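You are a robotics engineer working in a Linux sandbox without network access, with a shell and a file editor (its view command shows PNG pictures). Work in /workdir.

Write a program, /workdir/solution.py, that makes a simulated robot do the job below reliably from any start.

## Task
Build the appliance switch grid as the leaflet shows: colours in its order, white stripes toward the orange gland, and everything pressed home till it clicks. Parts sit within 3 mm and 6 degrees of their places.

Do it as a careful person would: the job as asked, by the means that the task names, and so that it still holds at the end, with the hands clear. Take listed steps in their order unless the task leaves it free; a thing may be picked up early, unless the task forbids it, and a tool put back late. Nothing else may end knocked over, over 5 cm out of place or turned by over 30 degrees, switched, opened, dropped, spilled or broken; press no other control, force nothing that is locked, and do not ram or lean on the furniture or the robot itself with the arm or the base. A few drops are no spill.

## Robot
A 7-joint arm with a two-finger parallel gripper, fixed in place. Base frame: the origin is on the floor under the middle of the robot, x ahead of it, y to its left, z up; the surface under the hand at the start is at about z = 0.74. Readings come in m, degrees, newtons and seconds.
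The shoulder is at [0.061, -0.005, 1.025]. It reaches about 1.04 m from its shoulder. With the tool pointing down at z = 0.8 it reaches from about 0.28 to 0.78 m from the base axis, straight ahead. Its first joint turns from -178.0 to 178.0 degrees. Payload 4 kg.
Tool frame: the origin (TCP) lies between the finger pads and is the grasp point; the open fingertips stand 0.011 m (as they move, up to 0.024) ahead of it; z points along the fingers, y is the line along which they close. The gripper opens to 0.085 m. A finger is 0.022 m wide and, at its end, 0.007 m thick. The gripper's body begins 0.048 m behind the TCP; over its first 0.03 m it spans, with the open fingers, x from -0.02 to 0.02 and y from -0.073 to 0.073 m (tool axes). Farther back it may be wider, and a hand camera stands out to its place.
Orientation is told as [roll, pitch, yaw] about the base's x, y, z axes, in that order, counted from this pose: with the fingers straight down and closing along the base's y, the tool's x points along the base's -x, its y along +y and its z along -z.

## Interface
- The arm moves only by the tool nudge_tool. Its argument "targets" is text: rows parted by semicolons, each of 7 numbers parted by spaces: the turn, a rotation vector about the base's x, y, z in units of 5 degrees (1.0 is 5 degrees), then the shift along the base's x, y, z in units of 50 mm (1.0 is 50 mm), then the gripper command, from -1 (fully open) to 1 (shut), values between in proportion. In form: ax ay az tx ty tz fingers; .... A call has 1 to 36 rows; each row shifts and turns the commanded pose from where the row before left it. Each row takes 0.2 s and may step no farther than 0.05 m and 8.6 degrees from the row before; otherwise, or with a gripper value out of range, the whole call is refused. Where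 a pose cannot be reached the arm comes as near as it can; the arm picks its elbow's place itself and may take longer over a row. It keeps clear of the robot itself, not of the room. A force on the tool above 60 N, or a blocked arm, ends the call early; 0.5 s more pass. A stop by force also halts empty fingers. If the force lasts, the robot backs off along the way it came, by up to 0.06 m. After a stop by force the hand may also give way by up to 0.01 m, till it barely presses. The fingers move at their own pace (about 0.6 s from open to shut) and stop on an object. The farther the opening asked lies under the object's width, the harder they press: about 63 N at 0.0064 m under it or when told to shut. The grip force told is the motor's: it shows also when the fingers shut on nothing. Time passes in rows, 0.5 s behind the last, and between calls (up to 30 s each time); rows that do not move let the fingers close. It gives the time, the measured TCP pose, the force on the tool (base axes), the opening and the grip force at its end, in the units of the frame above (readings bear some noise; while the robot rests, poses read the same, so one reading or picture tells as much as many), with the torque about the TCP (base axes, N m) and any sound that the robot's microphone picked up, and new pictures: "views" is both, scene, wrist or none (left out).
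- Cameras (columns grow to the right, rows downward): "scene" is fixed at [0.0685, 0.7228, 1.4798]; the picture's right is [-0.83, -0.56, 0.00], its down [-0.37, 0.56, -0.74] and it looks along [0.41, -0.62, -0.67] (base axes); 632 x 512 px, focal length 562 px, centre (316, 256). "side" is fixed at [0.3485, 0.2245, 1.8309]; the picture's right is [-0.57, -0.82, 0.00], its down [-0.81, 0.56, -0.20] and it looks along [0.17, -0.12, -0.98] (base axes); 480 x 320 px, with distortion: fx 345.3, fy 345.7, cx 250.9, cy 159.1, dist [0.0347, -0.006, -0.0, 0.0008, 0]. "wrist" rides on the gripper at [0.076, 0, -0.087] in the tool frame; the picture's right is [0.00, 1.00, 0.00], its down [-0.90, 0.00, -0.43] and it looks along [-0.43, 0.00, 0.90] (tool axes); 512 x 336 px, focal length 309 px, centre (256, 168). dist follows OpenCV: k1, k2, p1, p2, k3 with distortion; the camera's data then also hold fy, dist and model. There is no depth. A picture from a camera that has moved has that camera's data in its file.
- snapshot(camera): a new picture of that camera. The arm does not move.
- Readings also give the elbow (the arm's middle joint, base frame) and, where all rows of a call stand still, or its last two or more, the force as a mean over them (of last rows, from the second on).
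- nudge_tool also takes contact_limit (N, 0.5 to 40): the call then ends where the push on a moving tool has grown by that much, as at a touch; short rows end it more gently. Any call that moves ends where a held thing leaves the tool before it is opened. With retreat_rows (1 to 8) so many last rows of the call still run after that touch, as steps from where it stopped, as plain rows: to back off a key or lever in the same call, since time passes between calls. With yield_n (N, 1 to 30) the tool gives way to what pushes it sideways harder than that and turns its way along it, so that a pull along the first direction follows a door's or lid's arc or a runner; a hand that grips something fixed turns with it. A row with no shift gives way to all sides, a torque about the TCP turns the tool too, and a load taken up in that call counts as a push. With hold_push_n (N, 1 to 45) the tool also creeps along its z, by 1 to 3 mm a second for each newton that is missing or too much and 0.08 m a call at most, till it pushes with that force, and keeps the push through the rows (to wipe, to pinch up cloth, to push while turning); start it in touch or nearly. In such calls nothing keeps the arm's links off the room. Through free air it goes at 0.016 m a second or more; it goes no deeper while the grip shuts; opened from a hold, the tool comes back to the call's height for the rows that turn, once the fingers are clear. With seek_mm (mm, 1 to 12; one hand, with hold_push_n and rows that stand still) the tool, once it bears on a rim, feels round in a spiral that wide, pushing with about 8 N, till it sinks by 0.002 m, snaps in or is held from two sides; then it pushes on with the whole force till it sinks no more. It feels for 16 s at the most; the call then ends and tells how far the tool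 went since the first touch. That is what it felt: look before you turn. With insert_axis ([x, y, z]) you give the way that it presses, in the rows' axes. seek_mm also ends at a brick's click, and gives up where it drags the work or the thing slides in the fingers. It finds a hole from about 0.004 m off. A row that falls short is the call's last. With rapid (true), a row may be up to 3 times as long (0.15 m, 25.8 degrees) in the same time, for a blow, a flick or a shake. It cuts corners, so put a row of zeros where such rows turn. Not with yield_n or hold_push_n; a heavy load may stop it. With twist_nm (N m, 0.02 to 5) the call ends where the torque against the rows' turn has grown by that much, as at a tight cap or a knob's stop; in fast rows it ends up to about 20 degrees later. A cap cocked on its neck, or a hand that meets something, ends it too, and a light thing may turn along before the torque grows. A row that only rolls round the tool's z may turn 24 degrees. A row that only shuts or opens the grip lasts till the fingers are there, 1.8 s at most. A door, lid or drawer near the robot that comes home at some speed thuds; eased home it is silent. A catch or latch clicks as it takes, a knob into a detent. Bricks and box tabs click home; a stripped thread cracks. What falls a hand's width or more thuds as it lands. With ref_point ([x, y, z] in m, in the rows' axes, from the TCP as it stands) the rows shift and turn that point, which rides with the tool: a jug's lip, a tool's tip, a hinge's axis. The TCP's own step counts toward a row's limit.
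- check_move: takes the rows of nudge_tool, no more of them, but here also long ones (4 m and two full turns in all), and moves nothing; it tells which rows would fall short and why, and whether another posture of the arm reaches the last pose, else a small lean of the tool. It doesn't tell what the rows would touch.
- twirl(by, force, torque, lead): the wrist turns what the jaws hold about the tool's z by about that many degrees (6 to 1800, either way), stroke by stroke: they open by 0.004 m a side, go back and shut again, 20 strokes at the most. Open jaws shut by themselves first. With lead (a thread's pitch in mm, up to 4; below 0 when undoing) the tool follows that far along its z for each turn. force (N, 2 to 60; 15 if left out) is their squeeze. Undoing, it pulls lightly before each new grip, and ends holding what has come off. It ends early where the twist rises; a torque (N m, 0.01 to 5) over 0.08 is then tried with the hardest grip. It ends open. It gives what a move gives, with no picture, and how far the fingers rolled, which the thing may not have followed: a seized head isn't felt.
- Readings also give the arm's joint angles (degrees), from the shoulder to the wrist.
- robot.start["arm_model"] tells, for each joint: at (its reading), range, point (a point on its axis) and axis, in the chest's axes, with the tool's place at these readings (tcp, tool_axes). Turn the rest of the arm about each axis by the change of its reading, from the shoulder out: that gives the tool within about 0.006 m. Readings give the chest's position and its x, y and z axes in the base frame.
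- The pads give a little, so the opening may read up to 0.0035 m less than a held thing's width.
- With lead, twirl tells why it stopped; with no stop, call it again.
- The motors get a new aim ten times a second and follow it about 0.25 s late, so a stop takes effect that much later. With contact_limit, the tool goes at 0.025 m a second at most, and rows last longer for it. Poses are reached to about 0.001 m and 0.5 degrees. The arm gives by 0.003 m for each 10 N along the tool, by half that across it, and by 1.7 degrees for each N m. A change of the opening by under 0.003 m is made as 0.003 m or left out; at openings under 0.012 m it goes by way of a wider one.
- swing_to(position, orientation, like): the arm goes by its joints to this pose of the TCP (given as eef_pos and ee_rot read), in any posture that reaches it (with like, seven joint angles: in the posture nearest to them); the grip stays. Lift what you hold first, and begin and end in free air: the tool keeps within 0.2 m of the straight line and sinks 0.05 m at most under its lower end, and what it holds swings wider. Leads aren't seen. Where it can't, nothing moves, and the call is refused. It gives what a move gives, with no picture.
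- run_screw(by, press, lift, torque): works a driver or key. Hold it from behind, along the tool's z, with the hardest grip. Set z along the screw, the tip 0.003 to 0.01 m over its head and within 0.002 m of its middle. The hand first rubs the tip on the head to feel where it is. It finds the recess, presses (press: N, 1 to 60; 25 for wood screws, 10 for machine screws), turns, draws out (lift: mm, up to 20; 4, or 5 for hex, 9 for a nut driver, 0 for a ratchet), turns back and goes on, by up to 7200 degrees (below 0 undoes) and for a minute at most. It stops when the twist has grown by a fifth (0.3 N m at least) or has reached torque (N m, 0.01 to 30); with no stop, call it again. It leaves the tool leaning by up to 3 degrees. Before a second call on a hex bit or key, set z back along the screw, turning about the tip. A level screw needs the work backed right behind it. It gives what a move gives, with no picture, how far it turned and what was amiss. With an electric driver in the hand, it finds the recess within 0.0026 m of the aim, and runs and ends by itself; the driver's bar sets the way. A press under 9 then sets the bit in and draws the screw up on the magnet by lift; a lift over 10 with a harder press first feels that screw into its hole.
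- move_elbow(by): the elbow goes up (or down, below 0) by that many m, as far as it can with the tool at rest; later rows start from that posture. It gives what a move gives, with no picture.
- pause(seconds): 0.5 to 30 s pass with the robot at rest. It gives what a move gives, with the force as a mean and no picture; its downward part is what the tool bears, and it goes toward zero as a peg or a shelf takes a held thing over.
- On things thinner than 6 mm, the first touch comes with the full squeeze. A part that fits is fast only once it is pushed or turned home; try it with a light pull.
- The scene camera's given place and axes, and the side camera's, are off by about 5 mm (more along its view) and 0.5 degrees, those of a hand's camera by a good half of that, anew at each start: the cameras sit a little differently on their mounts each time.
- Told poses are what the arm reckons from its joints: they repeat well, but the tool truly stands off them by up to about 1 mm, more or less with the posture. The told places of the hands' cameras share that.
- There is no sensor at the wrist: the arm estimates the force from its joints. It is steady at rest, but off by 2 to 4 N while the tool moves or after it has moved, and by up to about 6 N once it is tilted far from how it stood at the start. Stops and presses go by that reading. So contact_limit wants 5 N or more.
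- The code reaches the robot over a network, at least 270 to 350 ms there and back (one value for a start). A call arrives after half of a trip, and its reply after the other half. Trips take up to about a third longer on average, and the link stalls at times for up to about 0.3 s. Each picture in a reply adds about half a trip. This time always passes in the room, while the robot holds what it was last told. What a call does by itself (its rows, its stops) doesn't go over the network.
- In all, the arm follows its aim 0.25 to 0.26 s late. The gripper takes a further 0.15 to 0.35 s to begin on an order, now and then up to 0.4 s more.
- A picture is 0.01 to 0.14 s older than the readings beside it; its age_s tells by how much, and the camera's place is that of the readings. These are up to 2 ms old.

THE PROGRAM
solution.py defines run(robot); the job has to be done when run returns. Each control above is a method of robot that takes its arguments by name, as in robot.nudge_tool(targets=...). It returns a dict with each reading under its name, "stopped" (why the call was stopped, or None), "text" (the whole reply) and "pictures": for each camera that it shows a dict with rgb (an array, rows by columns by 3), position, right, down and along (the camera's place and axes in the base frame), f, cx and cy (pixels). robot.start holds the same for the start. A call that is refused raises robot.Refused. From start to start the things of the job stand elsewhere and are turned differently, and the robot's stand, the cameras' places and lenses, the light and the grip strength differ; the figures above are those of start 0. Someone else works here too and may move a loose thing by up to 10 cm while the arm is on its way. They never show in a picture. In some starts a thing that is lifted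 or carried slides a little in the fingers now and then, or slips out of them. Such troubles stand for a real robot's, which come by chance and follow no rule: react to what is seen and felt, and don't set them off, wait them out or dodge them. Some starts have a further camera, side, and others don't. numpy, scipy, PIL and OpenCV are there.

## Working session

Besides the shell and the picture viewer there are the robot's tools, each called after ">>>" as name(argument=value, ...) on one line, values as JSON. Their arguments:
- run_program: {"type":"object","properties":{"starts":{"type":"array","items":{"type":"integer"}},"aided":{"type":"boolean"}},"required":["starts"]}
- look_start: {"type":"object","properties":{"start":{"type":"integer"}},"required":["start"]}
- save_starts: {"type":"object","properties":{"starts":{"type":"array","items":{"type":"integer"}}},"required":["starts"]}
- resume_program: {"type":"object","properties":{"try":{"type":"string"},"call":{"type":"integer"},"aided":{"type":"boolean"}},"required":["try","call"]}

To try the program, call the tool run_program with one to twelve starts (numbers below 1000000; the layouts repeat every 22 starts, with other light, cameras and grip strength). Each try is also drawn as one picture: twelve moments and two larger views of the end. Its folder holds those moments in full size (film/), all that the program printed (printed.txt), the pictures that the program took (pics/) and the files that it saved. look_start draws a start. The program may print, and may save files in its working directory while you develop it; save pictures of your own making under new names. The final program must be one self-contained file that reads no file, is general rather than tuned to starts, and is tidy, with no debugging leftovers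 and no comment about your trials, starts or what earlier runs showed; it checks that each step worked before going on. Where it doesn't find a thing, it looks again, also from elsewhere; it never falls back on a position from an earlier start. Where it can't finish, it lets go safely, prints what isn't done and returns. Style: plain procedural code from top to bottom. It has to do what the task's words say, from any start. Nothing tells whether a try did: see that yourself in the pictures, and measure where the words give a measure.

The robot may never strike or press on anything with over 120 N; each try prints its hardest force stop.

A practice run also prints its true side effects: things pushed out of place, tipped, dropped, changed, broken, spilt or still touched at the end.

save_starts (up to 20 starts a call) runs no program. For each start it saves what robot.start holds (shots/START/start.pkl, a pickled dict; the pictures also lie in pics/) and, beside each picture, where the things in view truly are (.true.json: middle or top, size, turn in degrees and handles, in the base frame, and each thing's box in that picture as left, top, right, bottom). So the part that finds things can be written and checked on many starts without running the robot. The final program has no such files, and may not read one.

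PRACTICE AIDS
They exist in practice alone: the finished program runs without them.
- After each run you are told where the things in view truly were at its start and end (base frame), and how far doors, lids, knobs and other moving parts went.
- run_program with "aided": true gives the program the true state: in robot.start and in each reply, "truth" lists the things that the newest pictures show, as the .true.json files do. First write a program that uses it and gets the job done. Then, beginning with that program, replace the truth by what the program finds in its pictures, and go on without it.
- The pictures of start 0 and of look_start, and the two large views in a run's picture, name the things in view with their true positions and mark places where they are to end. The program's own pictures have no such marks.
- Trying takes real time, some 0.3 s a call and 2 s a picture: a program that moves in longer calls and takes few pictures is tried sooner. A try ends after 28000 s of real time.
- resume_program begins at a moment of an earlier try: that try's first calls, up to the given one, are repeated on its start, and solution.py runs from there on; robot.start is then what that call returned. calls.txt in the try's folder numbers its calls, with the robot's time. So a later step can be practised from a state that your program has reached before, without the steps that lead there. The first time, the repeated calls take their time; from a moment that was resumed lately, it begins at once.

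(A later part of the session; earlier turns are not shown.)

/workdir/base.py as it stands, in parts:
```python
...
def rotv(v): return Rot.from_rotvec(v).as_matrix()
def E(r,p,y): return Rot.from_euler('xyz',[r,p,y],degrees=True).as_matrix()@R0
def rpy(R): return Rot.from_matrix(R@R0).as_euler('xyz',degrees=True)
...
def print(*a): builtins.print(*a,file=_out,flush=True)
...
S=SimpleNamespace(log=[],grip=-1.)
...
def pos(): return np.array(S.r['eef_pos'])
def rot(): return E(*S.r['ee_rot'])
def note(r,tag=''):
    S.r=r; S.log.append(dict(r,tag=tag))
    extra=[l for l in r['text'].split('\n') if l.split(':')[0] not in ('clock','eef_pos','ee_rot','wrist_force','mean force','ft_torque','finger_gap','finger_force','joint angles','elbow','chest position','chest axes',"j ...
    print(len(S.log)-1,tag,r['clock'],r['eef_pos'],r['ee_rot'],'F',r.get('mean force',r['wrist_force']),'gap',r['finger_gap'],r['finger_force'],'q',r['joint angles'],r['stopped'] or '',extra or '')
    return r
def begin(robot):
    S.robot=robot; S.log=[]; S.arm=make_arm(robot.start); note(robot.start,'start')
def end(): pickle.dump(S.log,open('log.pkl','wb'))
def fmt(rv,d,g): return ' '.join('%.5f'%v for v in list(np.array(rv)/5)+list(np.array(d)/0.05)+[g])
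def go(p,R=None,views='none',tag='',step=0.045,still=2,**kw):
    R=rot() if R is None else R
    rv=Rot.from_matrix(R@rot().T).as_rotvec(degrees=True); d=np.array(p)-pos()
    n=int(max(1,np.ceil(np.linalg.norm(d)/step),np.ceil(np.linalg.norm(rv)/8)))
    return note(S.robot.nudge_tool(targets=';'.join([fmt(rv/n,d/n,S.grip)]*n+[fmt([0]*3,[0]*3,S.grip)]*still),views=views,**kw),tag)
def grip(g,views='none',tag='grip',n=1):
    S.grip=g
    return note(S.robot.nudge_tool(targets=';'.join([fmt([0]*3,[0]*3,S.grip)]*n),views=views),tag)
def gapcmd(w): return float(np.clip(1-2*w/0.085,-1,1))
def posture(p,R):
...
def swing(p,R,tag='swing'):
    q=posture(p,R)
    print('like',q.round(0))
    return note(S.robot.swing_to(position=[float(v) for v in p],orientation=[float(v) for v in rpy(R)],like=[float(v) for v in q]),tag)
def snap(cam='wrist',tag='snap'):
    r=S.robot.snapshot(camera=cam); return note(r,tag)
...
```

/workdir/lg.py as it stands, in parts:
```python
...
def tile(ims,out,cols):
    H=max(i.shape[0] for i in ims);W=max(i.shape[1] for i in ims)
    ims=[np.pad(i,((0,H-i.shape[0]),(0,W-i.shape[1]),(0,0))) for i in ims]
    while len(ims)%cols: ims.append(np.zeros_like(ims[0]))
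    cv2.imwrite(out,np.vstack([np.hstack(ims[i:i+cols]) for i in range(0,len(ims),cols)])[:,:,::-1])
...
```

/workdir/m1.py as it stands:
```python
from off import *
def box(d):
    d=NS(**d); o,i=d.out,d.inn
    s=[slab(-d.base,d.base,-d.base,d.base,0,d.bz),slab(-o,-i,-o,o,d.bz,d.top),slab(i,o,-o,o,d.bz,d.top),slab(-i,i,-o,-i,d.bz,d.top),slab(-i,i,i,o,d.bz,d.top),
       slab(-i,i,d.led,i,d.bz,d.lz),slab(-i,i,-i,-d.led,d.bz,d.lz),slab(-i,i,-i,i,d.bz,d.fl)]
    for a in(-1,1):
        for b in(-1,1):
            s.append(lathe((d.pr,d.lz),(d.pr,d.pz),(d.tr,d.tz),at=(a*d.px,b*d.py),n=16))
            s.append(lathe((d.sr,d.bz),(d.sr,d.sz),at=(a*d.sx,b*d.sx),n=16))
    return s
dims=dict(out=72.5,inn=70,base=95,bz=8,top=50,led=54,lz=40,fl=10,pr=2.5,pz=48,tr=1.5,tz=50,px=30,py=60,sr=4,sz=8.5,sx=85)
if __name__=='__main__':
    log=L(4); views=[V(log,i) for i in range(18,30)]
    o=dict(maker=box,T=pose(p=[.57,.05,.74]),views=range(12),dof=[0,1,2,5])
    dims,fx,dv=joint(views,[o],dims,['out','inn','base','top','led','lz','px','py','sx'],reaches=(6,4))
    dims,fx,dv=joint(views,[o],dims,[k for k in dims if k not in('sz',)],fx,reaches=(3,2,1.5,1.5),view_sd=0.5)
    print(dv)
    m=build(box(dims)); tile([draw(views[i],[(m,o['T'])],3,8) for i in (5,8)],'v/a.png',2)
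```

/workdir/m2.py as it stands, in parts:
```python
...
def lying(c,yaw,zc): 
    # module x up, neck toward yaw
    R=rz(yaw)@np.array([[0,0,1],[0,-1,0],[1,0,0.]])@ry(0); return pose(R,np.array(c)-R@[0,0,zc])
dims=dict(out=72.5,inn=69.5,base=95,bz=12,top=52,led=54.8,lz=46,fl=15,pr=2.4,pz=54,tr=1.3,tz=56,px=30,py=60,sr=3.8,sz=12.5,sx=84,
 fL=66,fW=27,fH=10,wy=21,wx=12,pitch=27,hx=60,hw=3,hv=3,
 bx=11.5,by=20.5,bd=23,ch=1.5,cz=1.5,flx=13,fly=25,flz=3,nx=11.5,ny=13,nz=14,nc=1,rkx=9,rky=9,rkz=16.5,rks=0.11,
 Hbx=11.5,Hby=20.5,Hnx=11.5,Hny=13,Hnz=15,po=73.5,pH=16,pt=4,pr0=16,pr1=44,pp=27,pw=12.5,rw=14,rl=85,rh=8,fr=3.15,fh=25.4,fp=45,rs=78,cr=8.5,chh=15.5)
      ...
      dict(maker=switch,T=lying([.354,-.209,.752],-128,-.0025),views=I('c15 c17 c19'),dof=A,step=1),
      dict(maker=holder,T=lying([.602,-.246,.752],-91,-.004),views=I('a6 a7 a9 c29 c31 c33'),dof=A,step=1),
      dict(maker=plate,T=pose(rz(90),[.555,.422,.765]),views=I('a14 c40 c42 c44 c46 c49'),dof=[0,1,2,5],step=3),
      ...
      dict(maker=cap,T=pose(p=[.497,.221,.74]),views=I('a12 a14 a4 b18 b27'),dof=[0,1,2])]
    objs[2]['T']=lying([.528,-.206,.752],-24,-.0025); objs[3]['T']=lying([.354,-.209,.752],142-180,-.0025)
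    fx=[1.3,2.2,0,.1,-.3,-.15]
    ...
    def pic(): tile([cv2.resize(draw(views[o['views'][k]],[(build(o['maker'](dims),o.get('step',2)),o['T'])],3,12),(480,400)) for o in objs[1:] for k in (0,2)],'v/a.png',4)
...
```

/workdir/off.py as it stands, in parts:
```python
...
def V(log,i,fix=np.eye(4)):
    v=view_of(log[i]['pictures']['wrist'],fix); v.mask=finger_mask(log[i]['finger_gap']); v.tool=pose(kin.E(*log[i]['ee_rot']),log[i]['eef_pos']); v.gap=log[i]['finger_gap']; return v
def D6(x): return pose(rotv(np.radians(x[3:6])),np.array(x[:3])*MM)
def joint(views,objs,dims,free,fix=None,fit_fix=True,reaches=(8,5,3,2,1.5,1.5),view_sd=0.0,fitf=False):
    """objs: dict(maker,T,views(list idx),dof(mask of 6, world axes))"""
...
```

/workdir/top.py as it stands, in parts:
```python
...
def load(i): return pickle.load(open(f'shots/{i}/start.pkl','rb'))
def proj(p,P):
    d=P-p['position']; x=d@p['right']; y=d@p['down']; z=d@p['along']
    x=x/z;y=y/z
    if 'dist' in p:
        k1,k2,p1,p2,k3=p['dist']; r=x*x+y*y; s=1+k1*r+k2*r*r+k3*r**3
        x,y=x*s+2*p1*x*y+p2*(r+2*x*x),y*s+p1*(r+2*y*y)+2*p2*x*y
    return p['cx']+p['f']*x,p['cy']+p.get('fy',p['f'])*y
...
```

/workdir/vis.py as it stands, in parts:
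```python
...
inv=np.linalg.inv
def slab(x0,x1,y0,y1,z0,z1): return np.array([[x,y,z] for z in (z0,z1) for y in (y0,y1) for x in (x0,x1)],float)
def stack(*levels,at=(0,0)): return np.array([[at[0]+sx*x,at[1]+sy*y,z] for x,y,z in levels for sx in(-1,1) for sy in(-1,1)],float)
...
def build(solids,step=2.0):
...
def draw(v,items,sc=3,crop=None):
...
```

View /workdir/v/a.png

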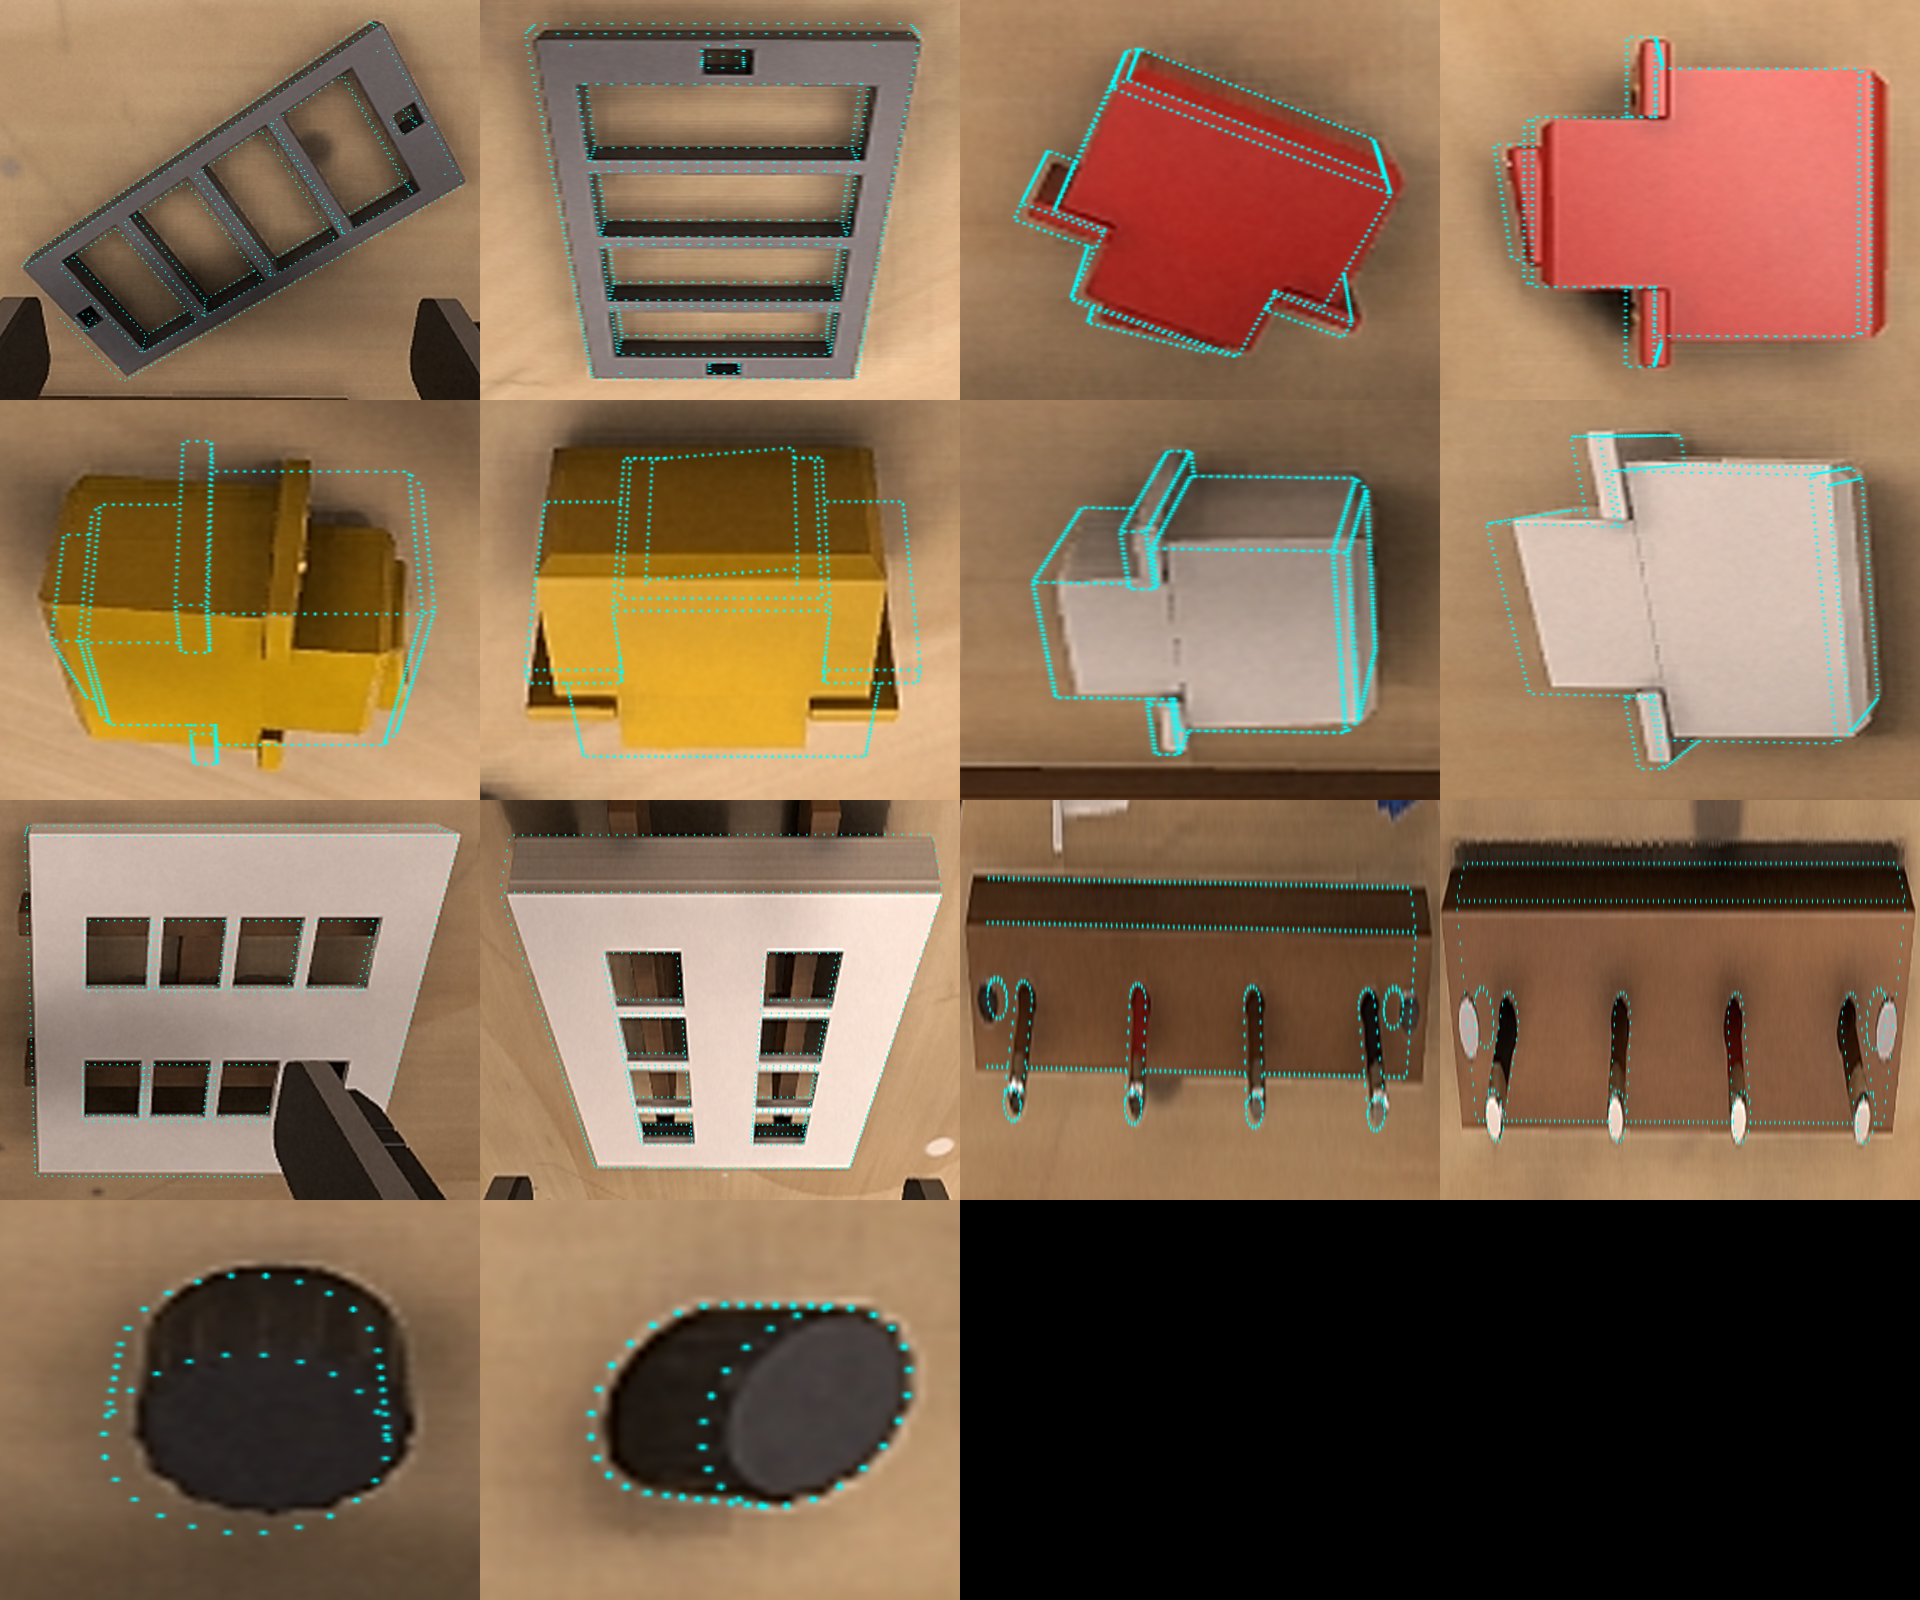

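```bash
cd /workdir; python3 - <<'E'
s=open('m2.py').read()
s=s.replace("142-180,-.0025","142,-.0015").replace("-24,-.0025","-24,-.001").replace("rl=85","rl=90").replace("rs=78","rs=82").replace("@ry(0); return","@ry(4); return").replace("Hnz=15","Hnz=13.5").replace("nz=14,","nz=13.5,").replace("rkz=16.5","rkz=15.5").replace("-91,-.004","-91,-.0035")
s=s.replace("    pic()\n","""    dims,fx,dv=joint(views,objs,dims,['rl','rs','pr0','pr1','pw','wx','wy'],fx,reaches=(5,4,3))
    fr=[k for k in dims if k not in('sz','fL','fW','flz0','po')]
    dims,fx,dv=joint(views,objs,dims,fr,fx,reaches=(3,2,1.5,1.5),view_sd=0.5)
    pickle.dump((dims,fx,[o['T'] for o in objs]),open('dims.pkl','wb'))
    pic()
""")
open('m2.py','w').write(s)
E
time python3 m2.py
```

```text
rms 0.558 fix [ 0.949  3.14  -1.584  0.284 -0.235 -0.166] fscale 0.0 {'rl': 90.03, 'rs': 83.15, 'pr0': 16.01, 'pr1': 44.05, 'pw': 11.8, 'wx': 12.32, 'wy': 21.78}
[569.255  51.167 739.872] [0.    0.    0.009]
[397.126 100.812 740.517] [  0.      0.    -55.412]
[ 529.839 -206.019  753.074] [  1.357 -86.544 154.92 ]
[ 352.583 -206.382  752.76 ] [ -3.064 -85.597 -32.666]
[ 600.958 -249.535  752.834] [ -7.764 -85.517  96.643]
[554.032 422.539 764.986] [ 0.     0.    89.971]
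[ 669.585 -203.266  741.182] [ 0.     0.    -0.022]
[496.113 222.554 740.049] [0. 0. 0.]
rms 0.261 fix [ 1.136  2.837 -1.657  0.203 -0.29  -0.217] fscale 0.0 {'out': 72.5, 'inn': 69.58, 'base': 94.97, 'bz': 11.36, 'top': 50.99, 'led': 54.86, 'lz': 45.06, 'fl': 14.39, 'pr': 2.39, 'pz': 53.11, 'tr': 1.26, 'tz': 54.61, 'px': 30.06, 'py': 60.07, 'sr': 3.77, 'sx': 84.06, 'fH': 8.97, 'wy': 21.75, 'wx': 11.51, 'pitch': 27.99, 'hx': 60.08, 'hw': 3.34, 'hv': 3.45, 'bx': 10.77, 'by': 21.06, 'bd': 24.08, 'ch': 2.07, 'cz': 1.98, 'flx': 12.56, 'fly': 24.84, 'flz': 2.88, 'nx': 10.5, 'ny': 13.07, 'nz': 13.48, 'nc': 1.22, 'rkx': 8.24, 'rky': 9.27, 'rkz': 15.66, 'rks': 0.12, 'Hbx': 10.66, 'Hby': 21.09, 'Hnx': 10.24, 'Hny': 12.89, 'Hnz': 13.37, 'pH': 15.9, 'pt': 2.56, 'pr0': 16.13, 'pr1': 43.91, 'pp': 28.04, 'pw': 11.36, 'rw': 14.02, 'rl': 89.92, 'rh': 8.84, 'fr': 3.02, 'fh': 24.74, 'fp': 44.98, 'rs': 83.04, 'cr': 8.24, 'chh': 14.32}
dv rms [0.241 0.267 0.214]
[569.276  51.119 740.72 ] [0.    0.    0.049]
[396.76  101.198 741.074] [  0.      0.    -55.385]
[ 530.389 -206.27   753.039] [ -0.234 -84.724 156.502]
[ 351.887 -205.807  753.423] [ -1.241 -84.983 -36.946]
[ 600.874 -250.076  753.517] [  0.15  -85.     88.673]
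[554.104 422.811 765.191] [ 0.    0.   90.03]
[ 669.548 -203.372  740.759] [0.    0.    0.041]
[496.25  222.101 741.063] [0. 0. 0.]
real	2m0.034s
user	1m47.759s
sys	0m5.641s
```

View /workdir/v/a.png

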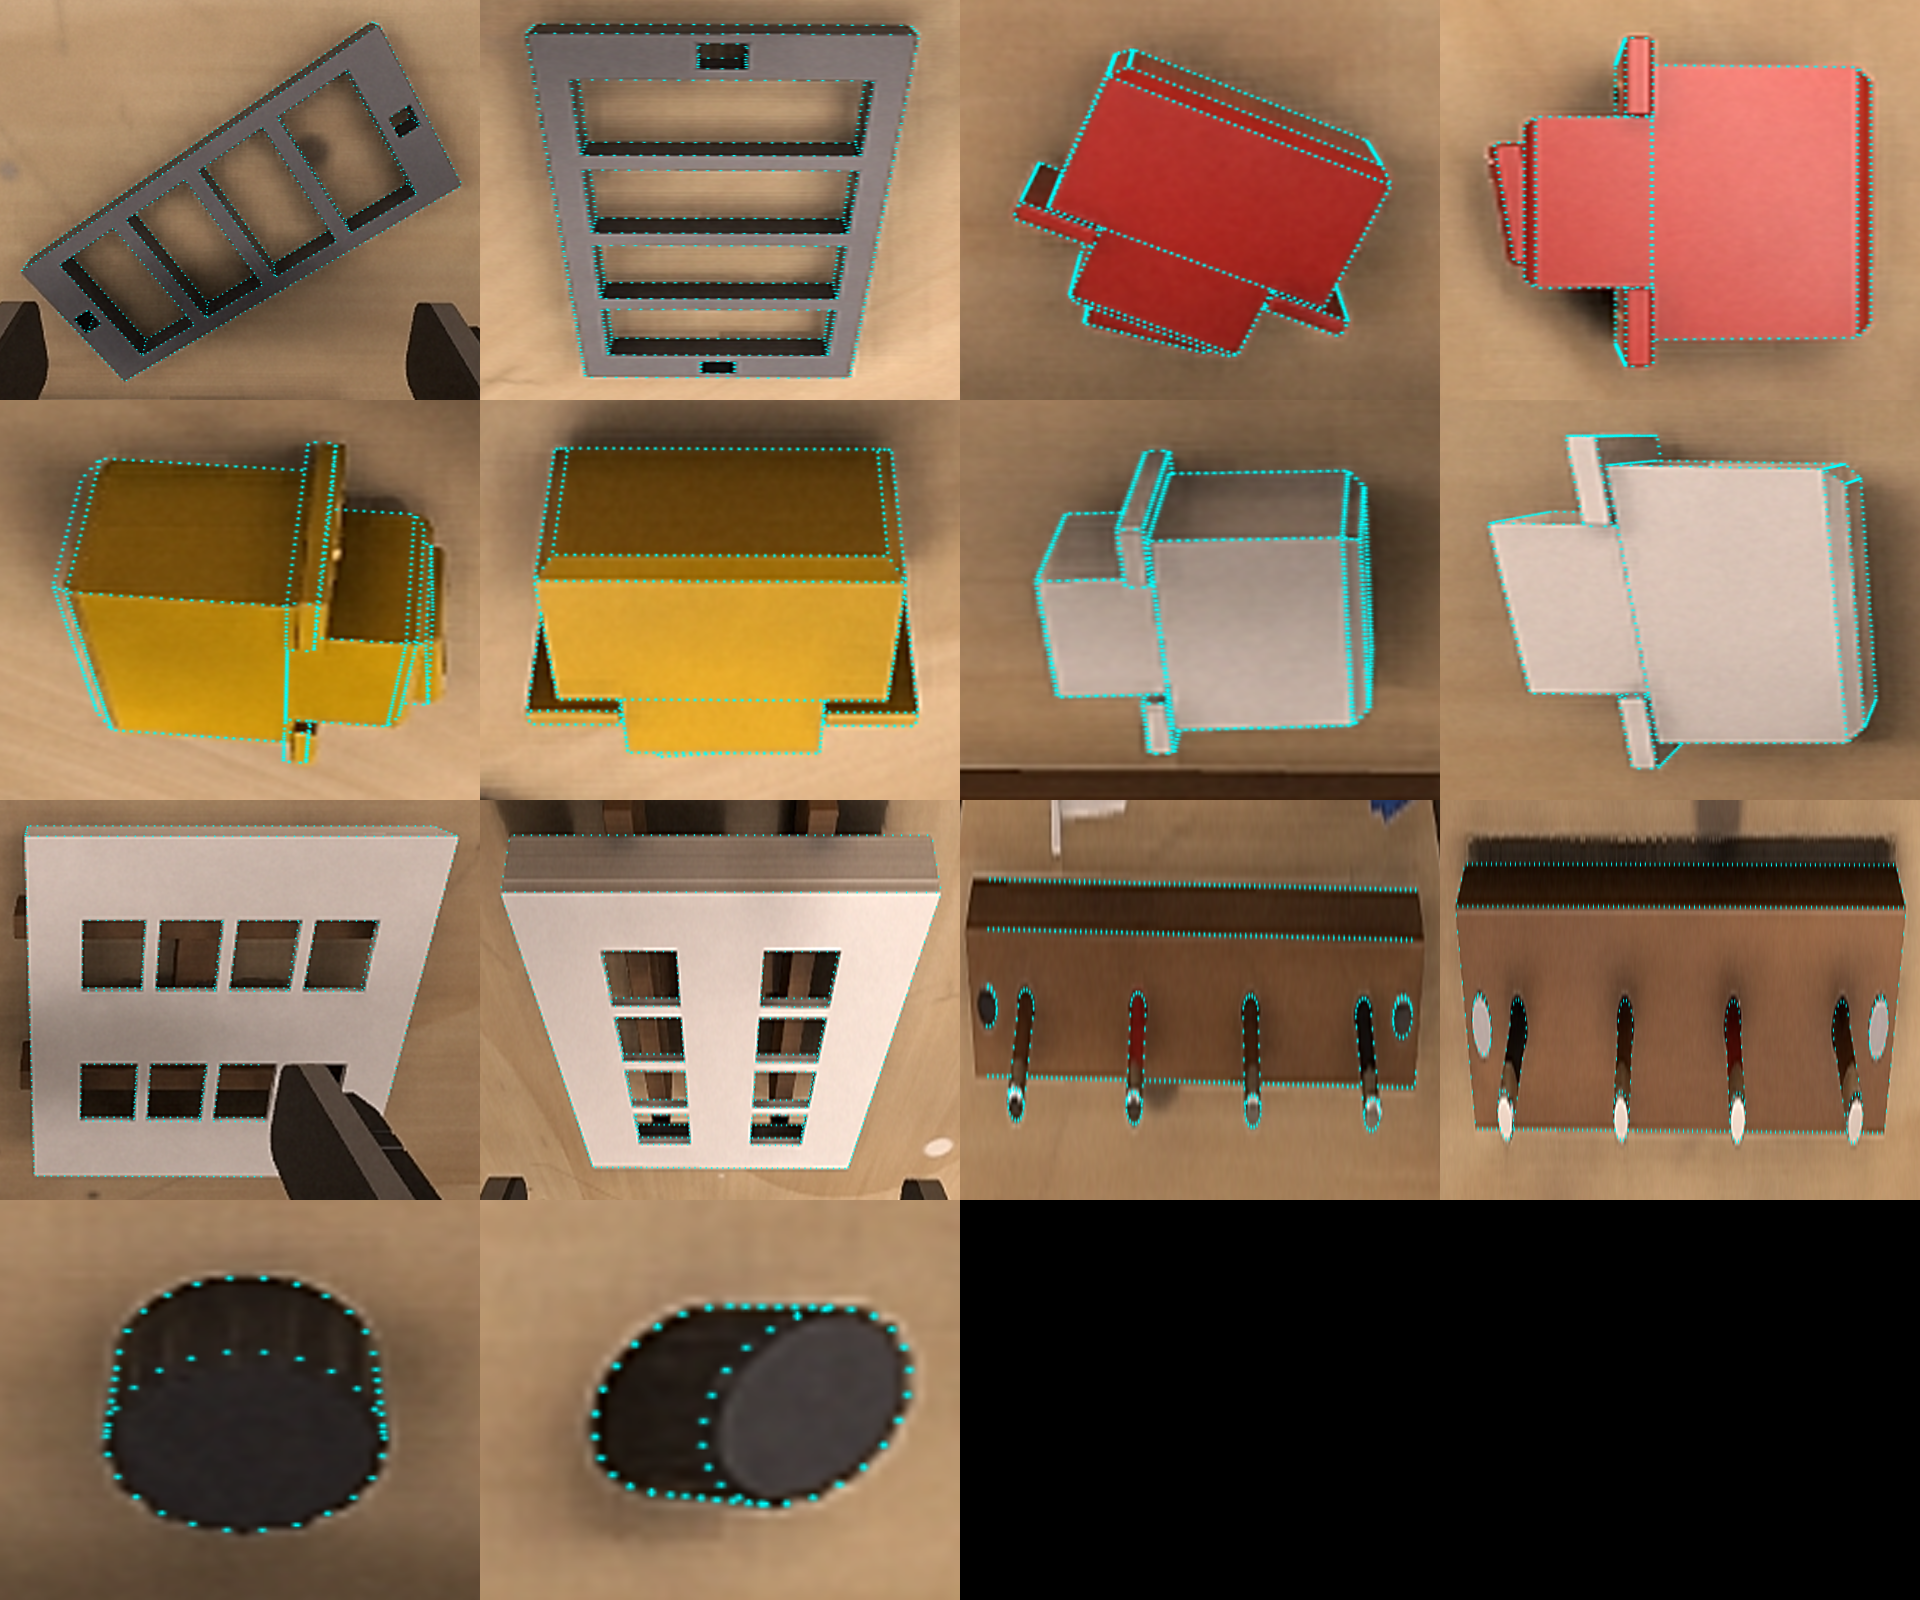

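```bash
cd /workdir; cat > m3.py <<'E'
from off import *
import top
dims,fx,Ts=pickle.load(open('dims.pkl','rb'))
l4=L(4); ims=[]
for i in (31,32,34,36):
    v=V(l4,i,D6(fx)); v.mask=None; g=v.gap*500
    tip=11+np.sqrt(57.15**2-(g-5.5)**2)-np.sqrt(57.15**2-37**2)
    m=build([slab(-11,11,s*g,s*(g+7),tip-37.5,tip) for s in(-1,1)])
    v.rgb=(255*(v.rgb/255.)**.55).astype('u1')
    ims.append(draw(v,[(m,v.tool)],3)[540:,:900])
print(inv(v.tool)@v.told)
tile(ims,'v/a.png',2)
ims=[]
for i in range(20):
    s=top.load(i); p=s['pictures']['scene']; t=json=__import__('json').load(open(f'shots/{i}/pics/000_scene.true.json'))['things']
    f=[th for th in t if th['name'].endswith(' fuse')][0]; c=np.array(f['centre']); 
    y0=c[1]+0.2+{0:0}.get(0)
    A,B=np.meshgrid(np.arange(0.16,0,-0.001),np.arange(0.16,-0.2,-0.001),indexing='ij')
    u,v=top.proj(p,np.stack([c[0]+.11+A*.5,y0+B,.74+A*.87],-1))
    ims.append(cv2.remap(p['rgb'],u.astype('f4'),v.astype('f4'),cv2.INTER_CUBIC))
tile(ims,'v/b.png',5)
E
python3 m3.py
```

```text
[[ 0.    -0.903 -0.43   0.076]
 [ 1.     0.    -0.001  0.001]
 [ 0.001 -0.43   0.903 -0.087]
 [ 0.     0.     0.     1.   ]]
```

View /workdir/v/a.png

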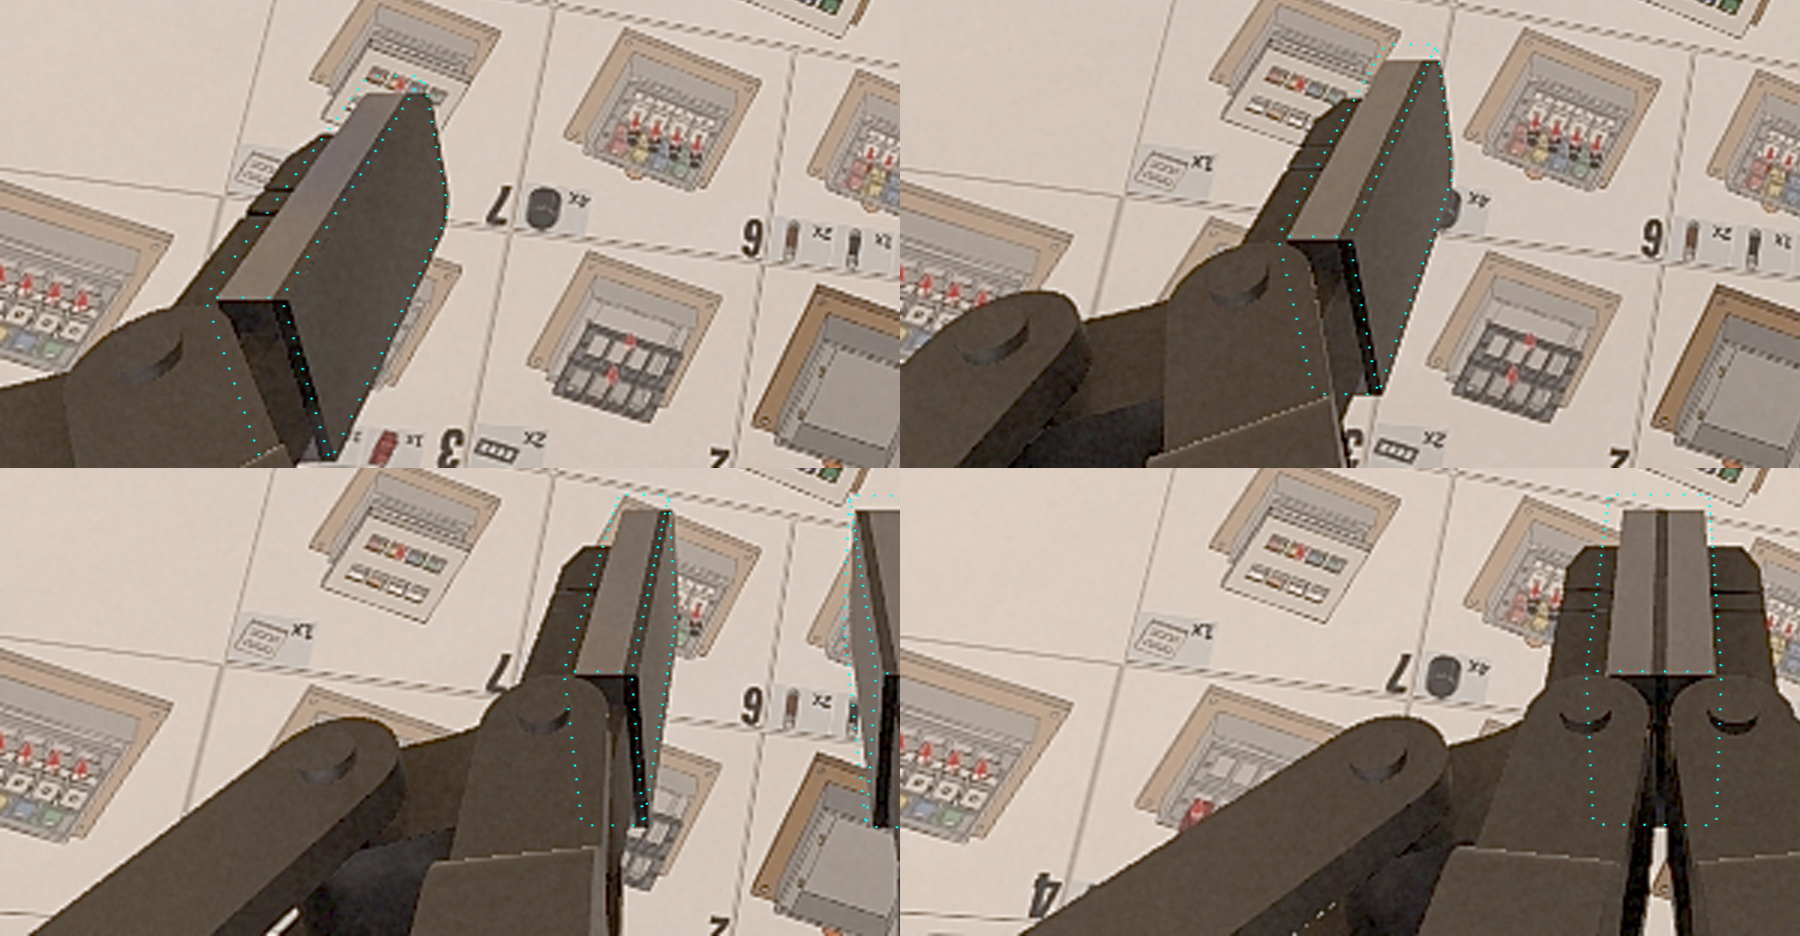

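View /workdir/v/b.png

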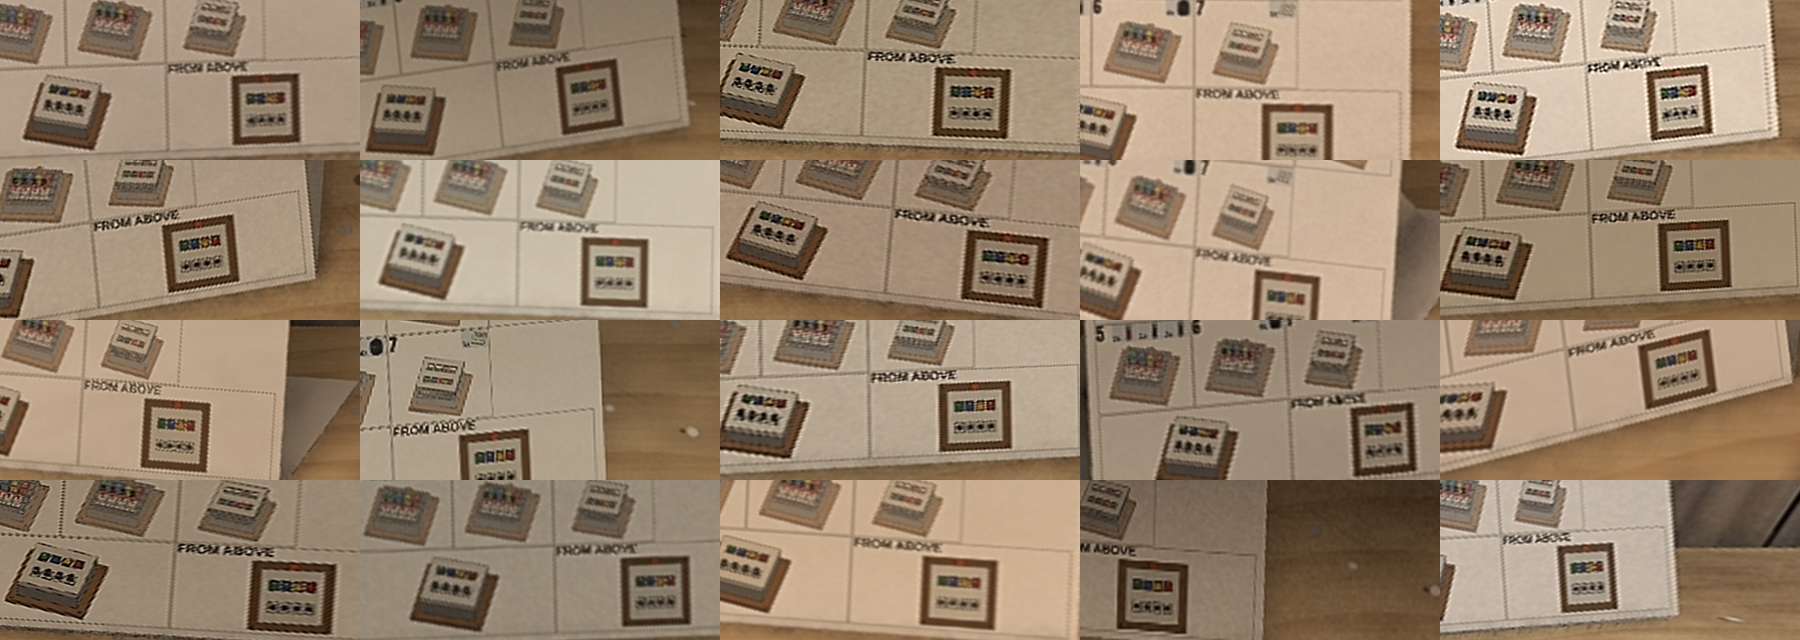

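```bash
cd /workdir; cat > m4.py <<'E'
from off import *
dims,fx,Ts=pickle.load(open('dims.pkl','rb'))
l4=L(4); l5=L(5)
def mk(g):
    def f(d):
        d=NS(**d); tip=d.tip
        prof=[(-d.w,tip-d.len),(d.w,tip-d.len),(d.w,tip-d.c),(-d.w,tip-d.c),(d.w-d.c*.3,tip-d.c*.3),(-d.w+d.c*.3,tip-d.c*.3),(d.w-d.c,tip),(-d.w+d.c,tip)]
        return [np.array([[x,s*(g+d.dg+t),z] for x,z in prof for t in(0,d.th)]) for s in(-1,1)]
    return f
for vs in ([V(l4,i) for i in (31,18,22,25)]+[V(l5,i) for i in (9,12,35)],[V(l4,32)],[V(l4,33)],[V(l4,34)],[V(l4,35)]):
    for v in vs: v.mask=None; v.told=inv(v.tool)@v.told; v.img=np.sqrt(v.img*255)
    g=vs[0].gap*500; tip=11+np.sqrt(57.15**2-(g-5.5)**2)-np.sqrt(57.15**2-37**2)
    o=dict(maker=mk(g),T=np.eye(4),views=range(len(vs)),dof=[0,1] if len(vs)>1 else [1],step=1)
    print(g*2,tip,vs[0].told[:3,3]*1000)
    joint(vs,[o],dict(tip=tip,w=11,len=37.5,c=3.,dg=0,th=6.4),['tip','dg','th']+(['len','c'] if len(vs)>1 else []),fx,fit_fix=False,reaches=(3,2,1.5))
E
python3 m4.py
```

```text
85.1 10.957476457604294 [ 76.202   0.868 -86.569]
rms 0.383 fix [ 1.136  2.837 -1.657  0.203 -0.29  -0.217] fscale 0.0 {'tip': 4.78, 'dg': -2.35, 'th': 4.91, 'len': 35.61, 'c': 5.9}
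[4.619 0.173 0.   ] [0. 0. 0.]
60.0 19.07611815106125 [ 76.233   0.775 -86.584]
rms 0.22 fix [ 1.136  2.837 -1.657  0.203 -0.29  -0.217] fscale 0.0 {'tip': 18.68, 'dg': 0.19, 'th': 6.6}
[0.    0.725 0.   ] [0. 0. 0.]
40.5 22.65779665923779 [ 76.233   0.775 -86.584]
rms 0.224 fix [ 1.136  2.837 -1.657  0.203 -0.29  -0.217] fscale 0.0 {'tip': 22.21, 'dg': -0.04, 'th': 6.59}
[0.   0.72 0.  ] [0. 0. 0.]
25.3 24.14500026924516 [ 76.233   0.775 -86.584]
rms 0.233 fix [ 1.136  2.837 -1.657  0.203 -0.29  -0.217] fscale 0.0 {'tip': 23.69, 'dg': 0.06, 'th': 6.59}
[0.    0.713 0.   ] [0. 0. 0.]
12.3 24.590333727409302 [ 76.233   0.775 -86.584]
rms 0.24 fix [ 1.136  2.837 -1.657  0.203 -0.29  -0.217] fscale 0.0 {'tip': 24.17, 'dg': 0.07, 'th': 6.57}
[0.    0.717 0.   ] [0. 0. 0.]
```

```bash
cd /workdir; cat > e3.py <<'E'
def rows(lst,**kw): return note(S.robot.nudge_tool(targets=';'.join(fmt([0]*3,d,S.grip) for d in lst),**kw))
def run(robot):
    begin(robot)
    T=np.array([0.58,0.04,0.87]); swing(T,E(0,0,180)); rng=np.random.default_rng(0); Z=np.zeros(3)
    for name,mk in (('one',lambda d:[d]),('one+2',lambda d:[d,Z,Z]),('one+8',lambda d:[d]+[Z]*8),('slow',lambda d:[d/10]*10),('ease',lambda d:[d*.5,d*.25,d*.12,d*.06,d*.04,d*.02,d*.01]),('small',lambda d:[d/10]),('tiny',lambda d:[d/50]),('tiny+6',lambda d:[d/50]+[Z]*6)):
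        c=pos(); err=[]; R=[]
        for k in range(8):
            if k%2==0: d=rng.normal(size=3); d*=0.02/np.linalg.norm(d)
            else: d=-d
            l=mk(d); p0=pos(); rows(l); c=c+sum(l); err.append(pos()-c); R.append(np.degrees(Rot.from_matrix(rot()@E(0,0,180).T).as_rotvec()))
        print('RES',name,(np.array(err)*1000).round(1).tolist(),np.array(R).std(0).round(2),np.array(R).mean(0).round(2))
    end()
E
cat base.py e3.py > solution.py
```

```text
(no output)
```

>>> run_program(starts=[0])

```text
start 0: the program ran to its end; ended at 126 s after 65 calls; force stops 0; side effects: none; picture: runs/006_start0/film.png
truly, at the start (base frame, m): brown fuse middle [0.67, -0.182, 0.753], turned -90.0 degrees; brown fuse middle [0.67, -0.272, 0.753], turned -90.0 degrees; black fuse middle [0.67, -0.137, 0.753], turned -90.0 degrees; red fuse middle [0.67, -0.227, 0.753], turned -90.0 degrees; grid frame middle [0.398, 0.1, 0.745], turned -55.0 degrees; grid frame middle [0.326, 0.326, 0.745], turned -64.0 degrees; washer switch middle [0.317, -0.106, 0.752], turned 86.0 degrees; fridge switch middle [0.602, -0.134, 0.752], turned -165.0 degrees; hood switch middle [0.354, -0.209, 0.752], turned -38.0 degrees; hob switch middle [0.528, -0.206, 0.752], turned 156.0 degrees; fuse holder middle [0.684, -0.062, 0.752], turned -161.0 degrees; fuse holder middle [0.693, 0.15, 0.752], turned -43.0 degrees; fuse holder middle [0.602, -0.246, 0.752], turned 89.0 degrees; fuse holder middle [0.47, -0.29, 0.752], turned -99.0 degrees; fuse cap middle [0.497, 0.221, 0.748], turned 16.0 degrees; fuse cap middle [0.466, 0.274, 0.748], turned -8.0 degrees
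truly, at the end (base frame, m): grid frame middle [0.398, 0.1, 0.745], turned -55.0 degrees; grid frame middle [0.326, 0.326, 0.745], turned -64.0 degrees; washer switch middle [0.317, -0.106, 0.752], turned 86.0 degrees; fridge switch middle [0.602, -0.134, 0.752], turned -165.0 degrees; hood switch middle [0.354, -0.209, 0.752], turned -38.0 degrees; hob switch middle [0.528, -0.206, 0.752], turned 156.0 degrees; fuse holder middle [0.684, -0.062, 0.752], turned -161.0 degrees; fuse holder middle [0.693, 0.15, 0.752], turned -43.0 degrees; fuse holder middle [0.602, -0.246, 0.752], turned 89.0 degrees; fuse holder middle [0.47, -0.29, 0.752], turned -99.0 degrees; fuse cap middle [0.497, 0.221, 0.748], turned 16.0 degrees; fuse cap middle [0.466, 0.274, 0.748], turned -8.0 degrees; fuse cap middle [0.705, 0.06, 0.748], turned 138.0 degrees; fuse cap middle [0.718, 0.406, 0.748], turned -116.0 degrees; cover plate middle [0.555, 0.422, 0.773], turned -90.0 degrees; leaflet middle [0.858, 0.027, 0.873], turned -87.0 degrees
```

```bash
cd /workdir; grep RES runs/006*/out.txt
```

```text
RES one [[0.5, 0.6, -0.0], [-0.2, 0.8, -0.6], [-0.0, 1.1, -0.0], [0.2, 0.6, -0.7], [-0.1, 0.5, 0.1], [-0.1, 1.0, -0.3], [0.0, 0.8, 0.0], [0.6, 0.7, 0.0]] [0.05 0.05 0.  ] [ 0.05 -0.05 -0.1 ]
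RES one+2 [[-0.7, -0.0, -0.2], [-0.4, 0.1, -0.1], [-0.8, 0.1, -0.0], [-0.9, 0.1, -0.8], [-0.6, 0.1, -0.1], [-0.1, 0.0, 0.0], [-0.8, -0.4, -0.4], [-0.8, 0.1, -0.2]] [0.05 0.05 0.  ] [ 0.04 -0.05 -0.1 ]
RES one+8 [[0.1, -0.1, 0.1], [0.4, -0.1, -0.7], [0.8, -0.1, 0.3], [-0.4, -0.4, 0.1], [-0.0, -0.3, -0.4], [0.1, -0.1, 0.3], [0.2, 0.4, -0.2], [0.0, 0.2, -0.3]] [0.   0.05 0.  ] [-0.   -0.05 -0.1 ]
RES slow [[0.0, -0.4, 0.5], [1.0, -0.4, 0.2], [0.1, -0.5, -0.4], [0.0, 0.3, -0.3], [0.7, -0.2, 0.3], [0.6, -0.2, 0.5], [0.3, 0.1, 0.6], [0.4, -0.1, -0.3]] [0.05 0.05 0.  ] [ 0.04 -0.06 -0.1 ]
RES ease [[-0.7, -0.3, 0.3], [0.2, 0.0, 0.7], [0.7, -0.2, 0.9], [-0.1, 0.1, 0.2], [-0.2, -1.0, 0.4], [-0.5, 0.2, 0.4], [0.2, -0.8, 0.7], [-0.2, -0.8, 1.0]] [0.   0.05 0.  ] [-0.   -0.05 -0.1 ]
RES small [[0.2, 1.2, -0.6], [-0.4, 0.7, -0.2], [0.5, 0.8, -0.3], [-0.4, 0.8, -0.5], [0.0, 0.7, -0.9], [0.6, 0.3, -0.3], [0.2, 0.8, -0.4], [-0.4, 0.3, -0.8]] [0.04 0.05 0.  ] [ 0.02 -0.05 -0.1 ]
RES tiny [[0.3, 0.7, 0.4], [0.5, 0.4, 0.7], [0.8, 0.6, 0.5], [0.5, 0.4, 0.7], [0.5, 0.0, 0.7], [0.5, 0.4, 0.7], [0.7, 0.5, 1.0], [0.5, 0.4, 0.7]] [0.   0.03 0.  ] [-0.   -0.09 -0.1 ]
RES tiny+6 [[0.3, -0.2, -0.2], [0.0, 0.0, 0.0], [-0.2, 0.1, -0.3], [0.0, 0.0, 0.0], [0.1, -0.4, 0.1], [0.0, 0.0, 0.0], [0.2, -0.1, -0.3], [0.0, 0.0, 0.0]] [0. 0. 0.] [-0.  -0.1 -0.1]
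```

```bash
cd /workdir; cat > t0.py <<'E'
MM=1e-3
def tip(g): return (-33.0+np.sqrt(57.15**2-(g*500-5.5)**2))*MM
def hand(p,R): return np.array(p)-R@[0,0.00072,0]
def down(d,lim,**kw):
    n=max(1,int(abs(d)/0.003)); return note(S.robot.nudge_tool(targets=';'.join([fmt([0]*3,[0,0,-d/n],S.grip)]*n),contact_limit=lim,**kw),'down')
def push(f,n=8,**kw): return note(S.robot.nudge_tool(targets=';'.join([fmt([0]*3,[0]*3,S.grip)]*n),hold_push_n=f,**kw),'push %g'%f)
def lift(d,views='none'): return go(pos()+[0,0,d],views=views,tag='lift')
def fine(p,R,**kw):
    go(p,R,**kw)
    for k in range(4):
        if np.abs(pos()-p)[:2].max()<0.0005: break
        go(p,R,tag='fine')
BOX=np.array([.56928,.05112,.74])
def ry(d): return rotv([0,np.radians(d),0])
def rz(d): return rotv([0,0,np.radians(d)])
E
cat > e4.py <<'E'
def run(robot):
    begin(robot)
    for c,yaw,dx in (([.39676,.1012],-55.4,.03),([.325,.327],-64,-.03)):
        R=E(0,0,yaw-90); z=.7407+.0015+tip(.061)
        swing(hand(c+[.90],R),R); grip(gapcmd(.072)); go(hand(c+[.79],R),R,'wrist'); fine(hand(c+[z],R),R); grip(1,'wrist'); lift(.09,'wrist')
        R=E(0,0,180); go(hand(BOX+[dx,0,.11],R),R); fine(hand(BOX+[dx,0,.046+.0015+tip(.061)+.013],R),R); snap()
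        down(.016,8); push(15); push(30); push(45,views='wrist'); grip(gapcmd(.072)); lift(.06,'both'); lift(.05)
    # red switch
    Tm=rz(156)@np.array([[0,0,-1],[0,1,0],[1,0,0.]])@ry(5)   # module axes
    o=np.array([.53039,-.20627,.75304])
    print(Tm)
    a=np.radians(45); zt=-(Tm[:,0]*np.cos(a)+Tm[:,2]*np.sin(a)); 
    xt=Tm[:,0]*np.sin(a)-Tm[:,2]*np.cos(a); R=np.c_[xt,np.cross(zt,xt),zt]
    print(rpy(R),posture(o,R))
    end()
E
cat base.py t0.py e4.py > solution.py
```

```text
(no output)
```

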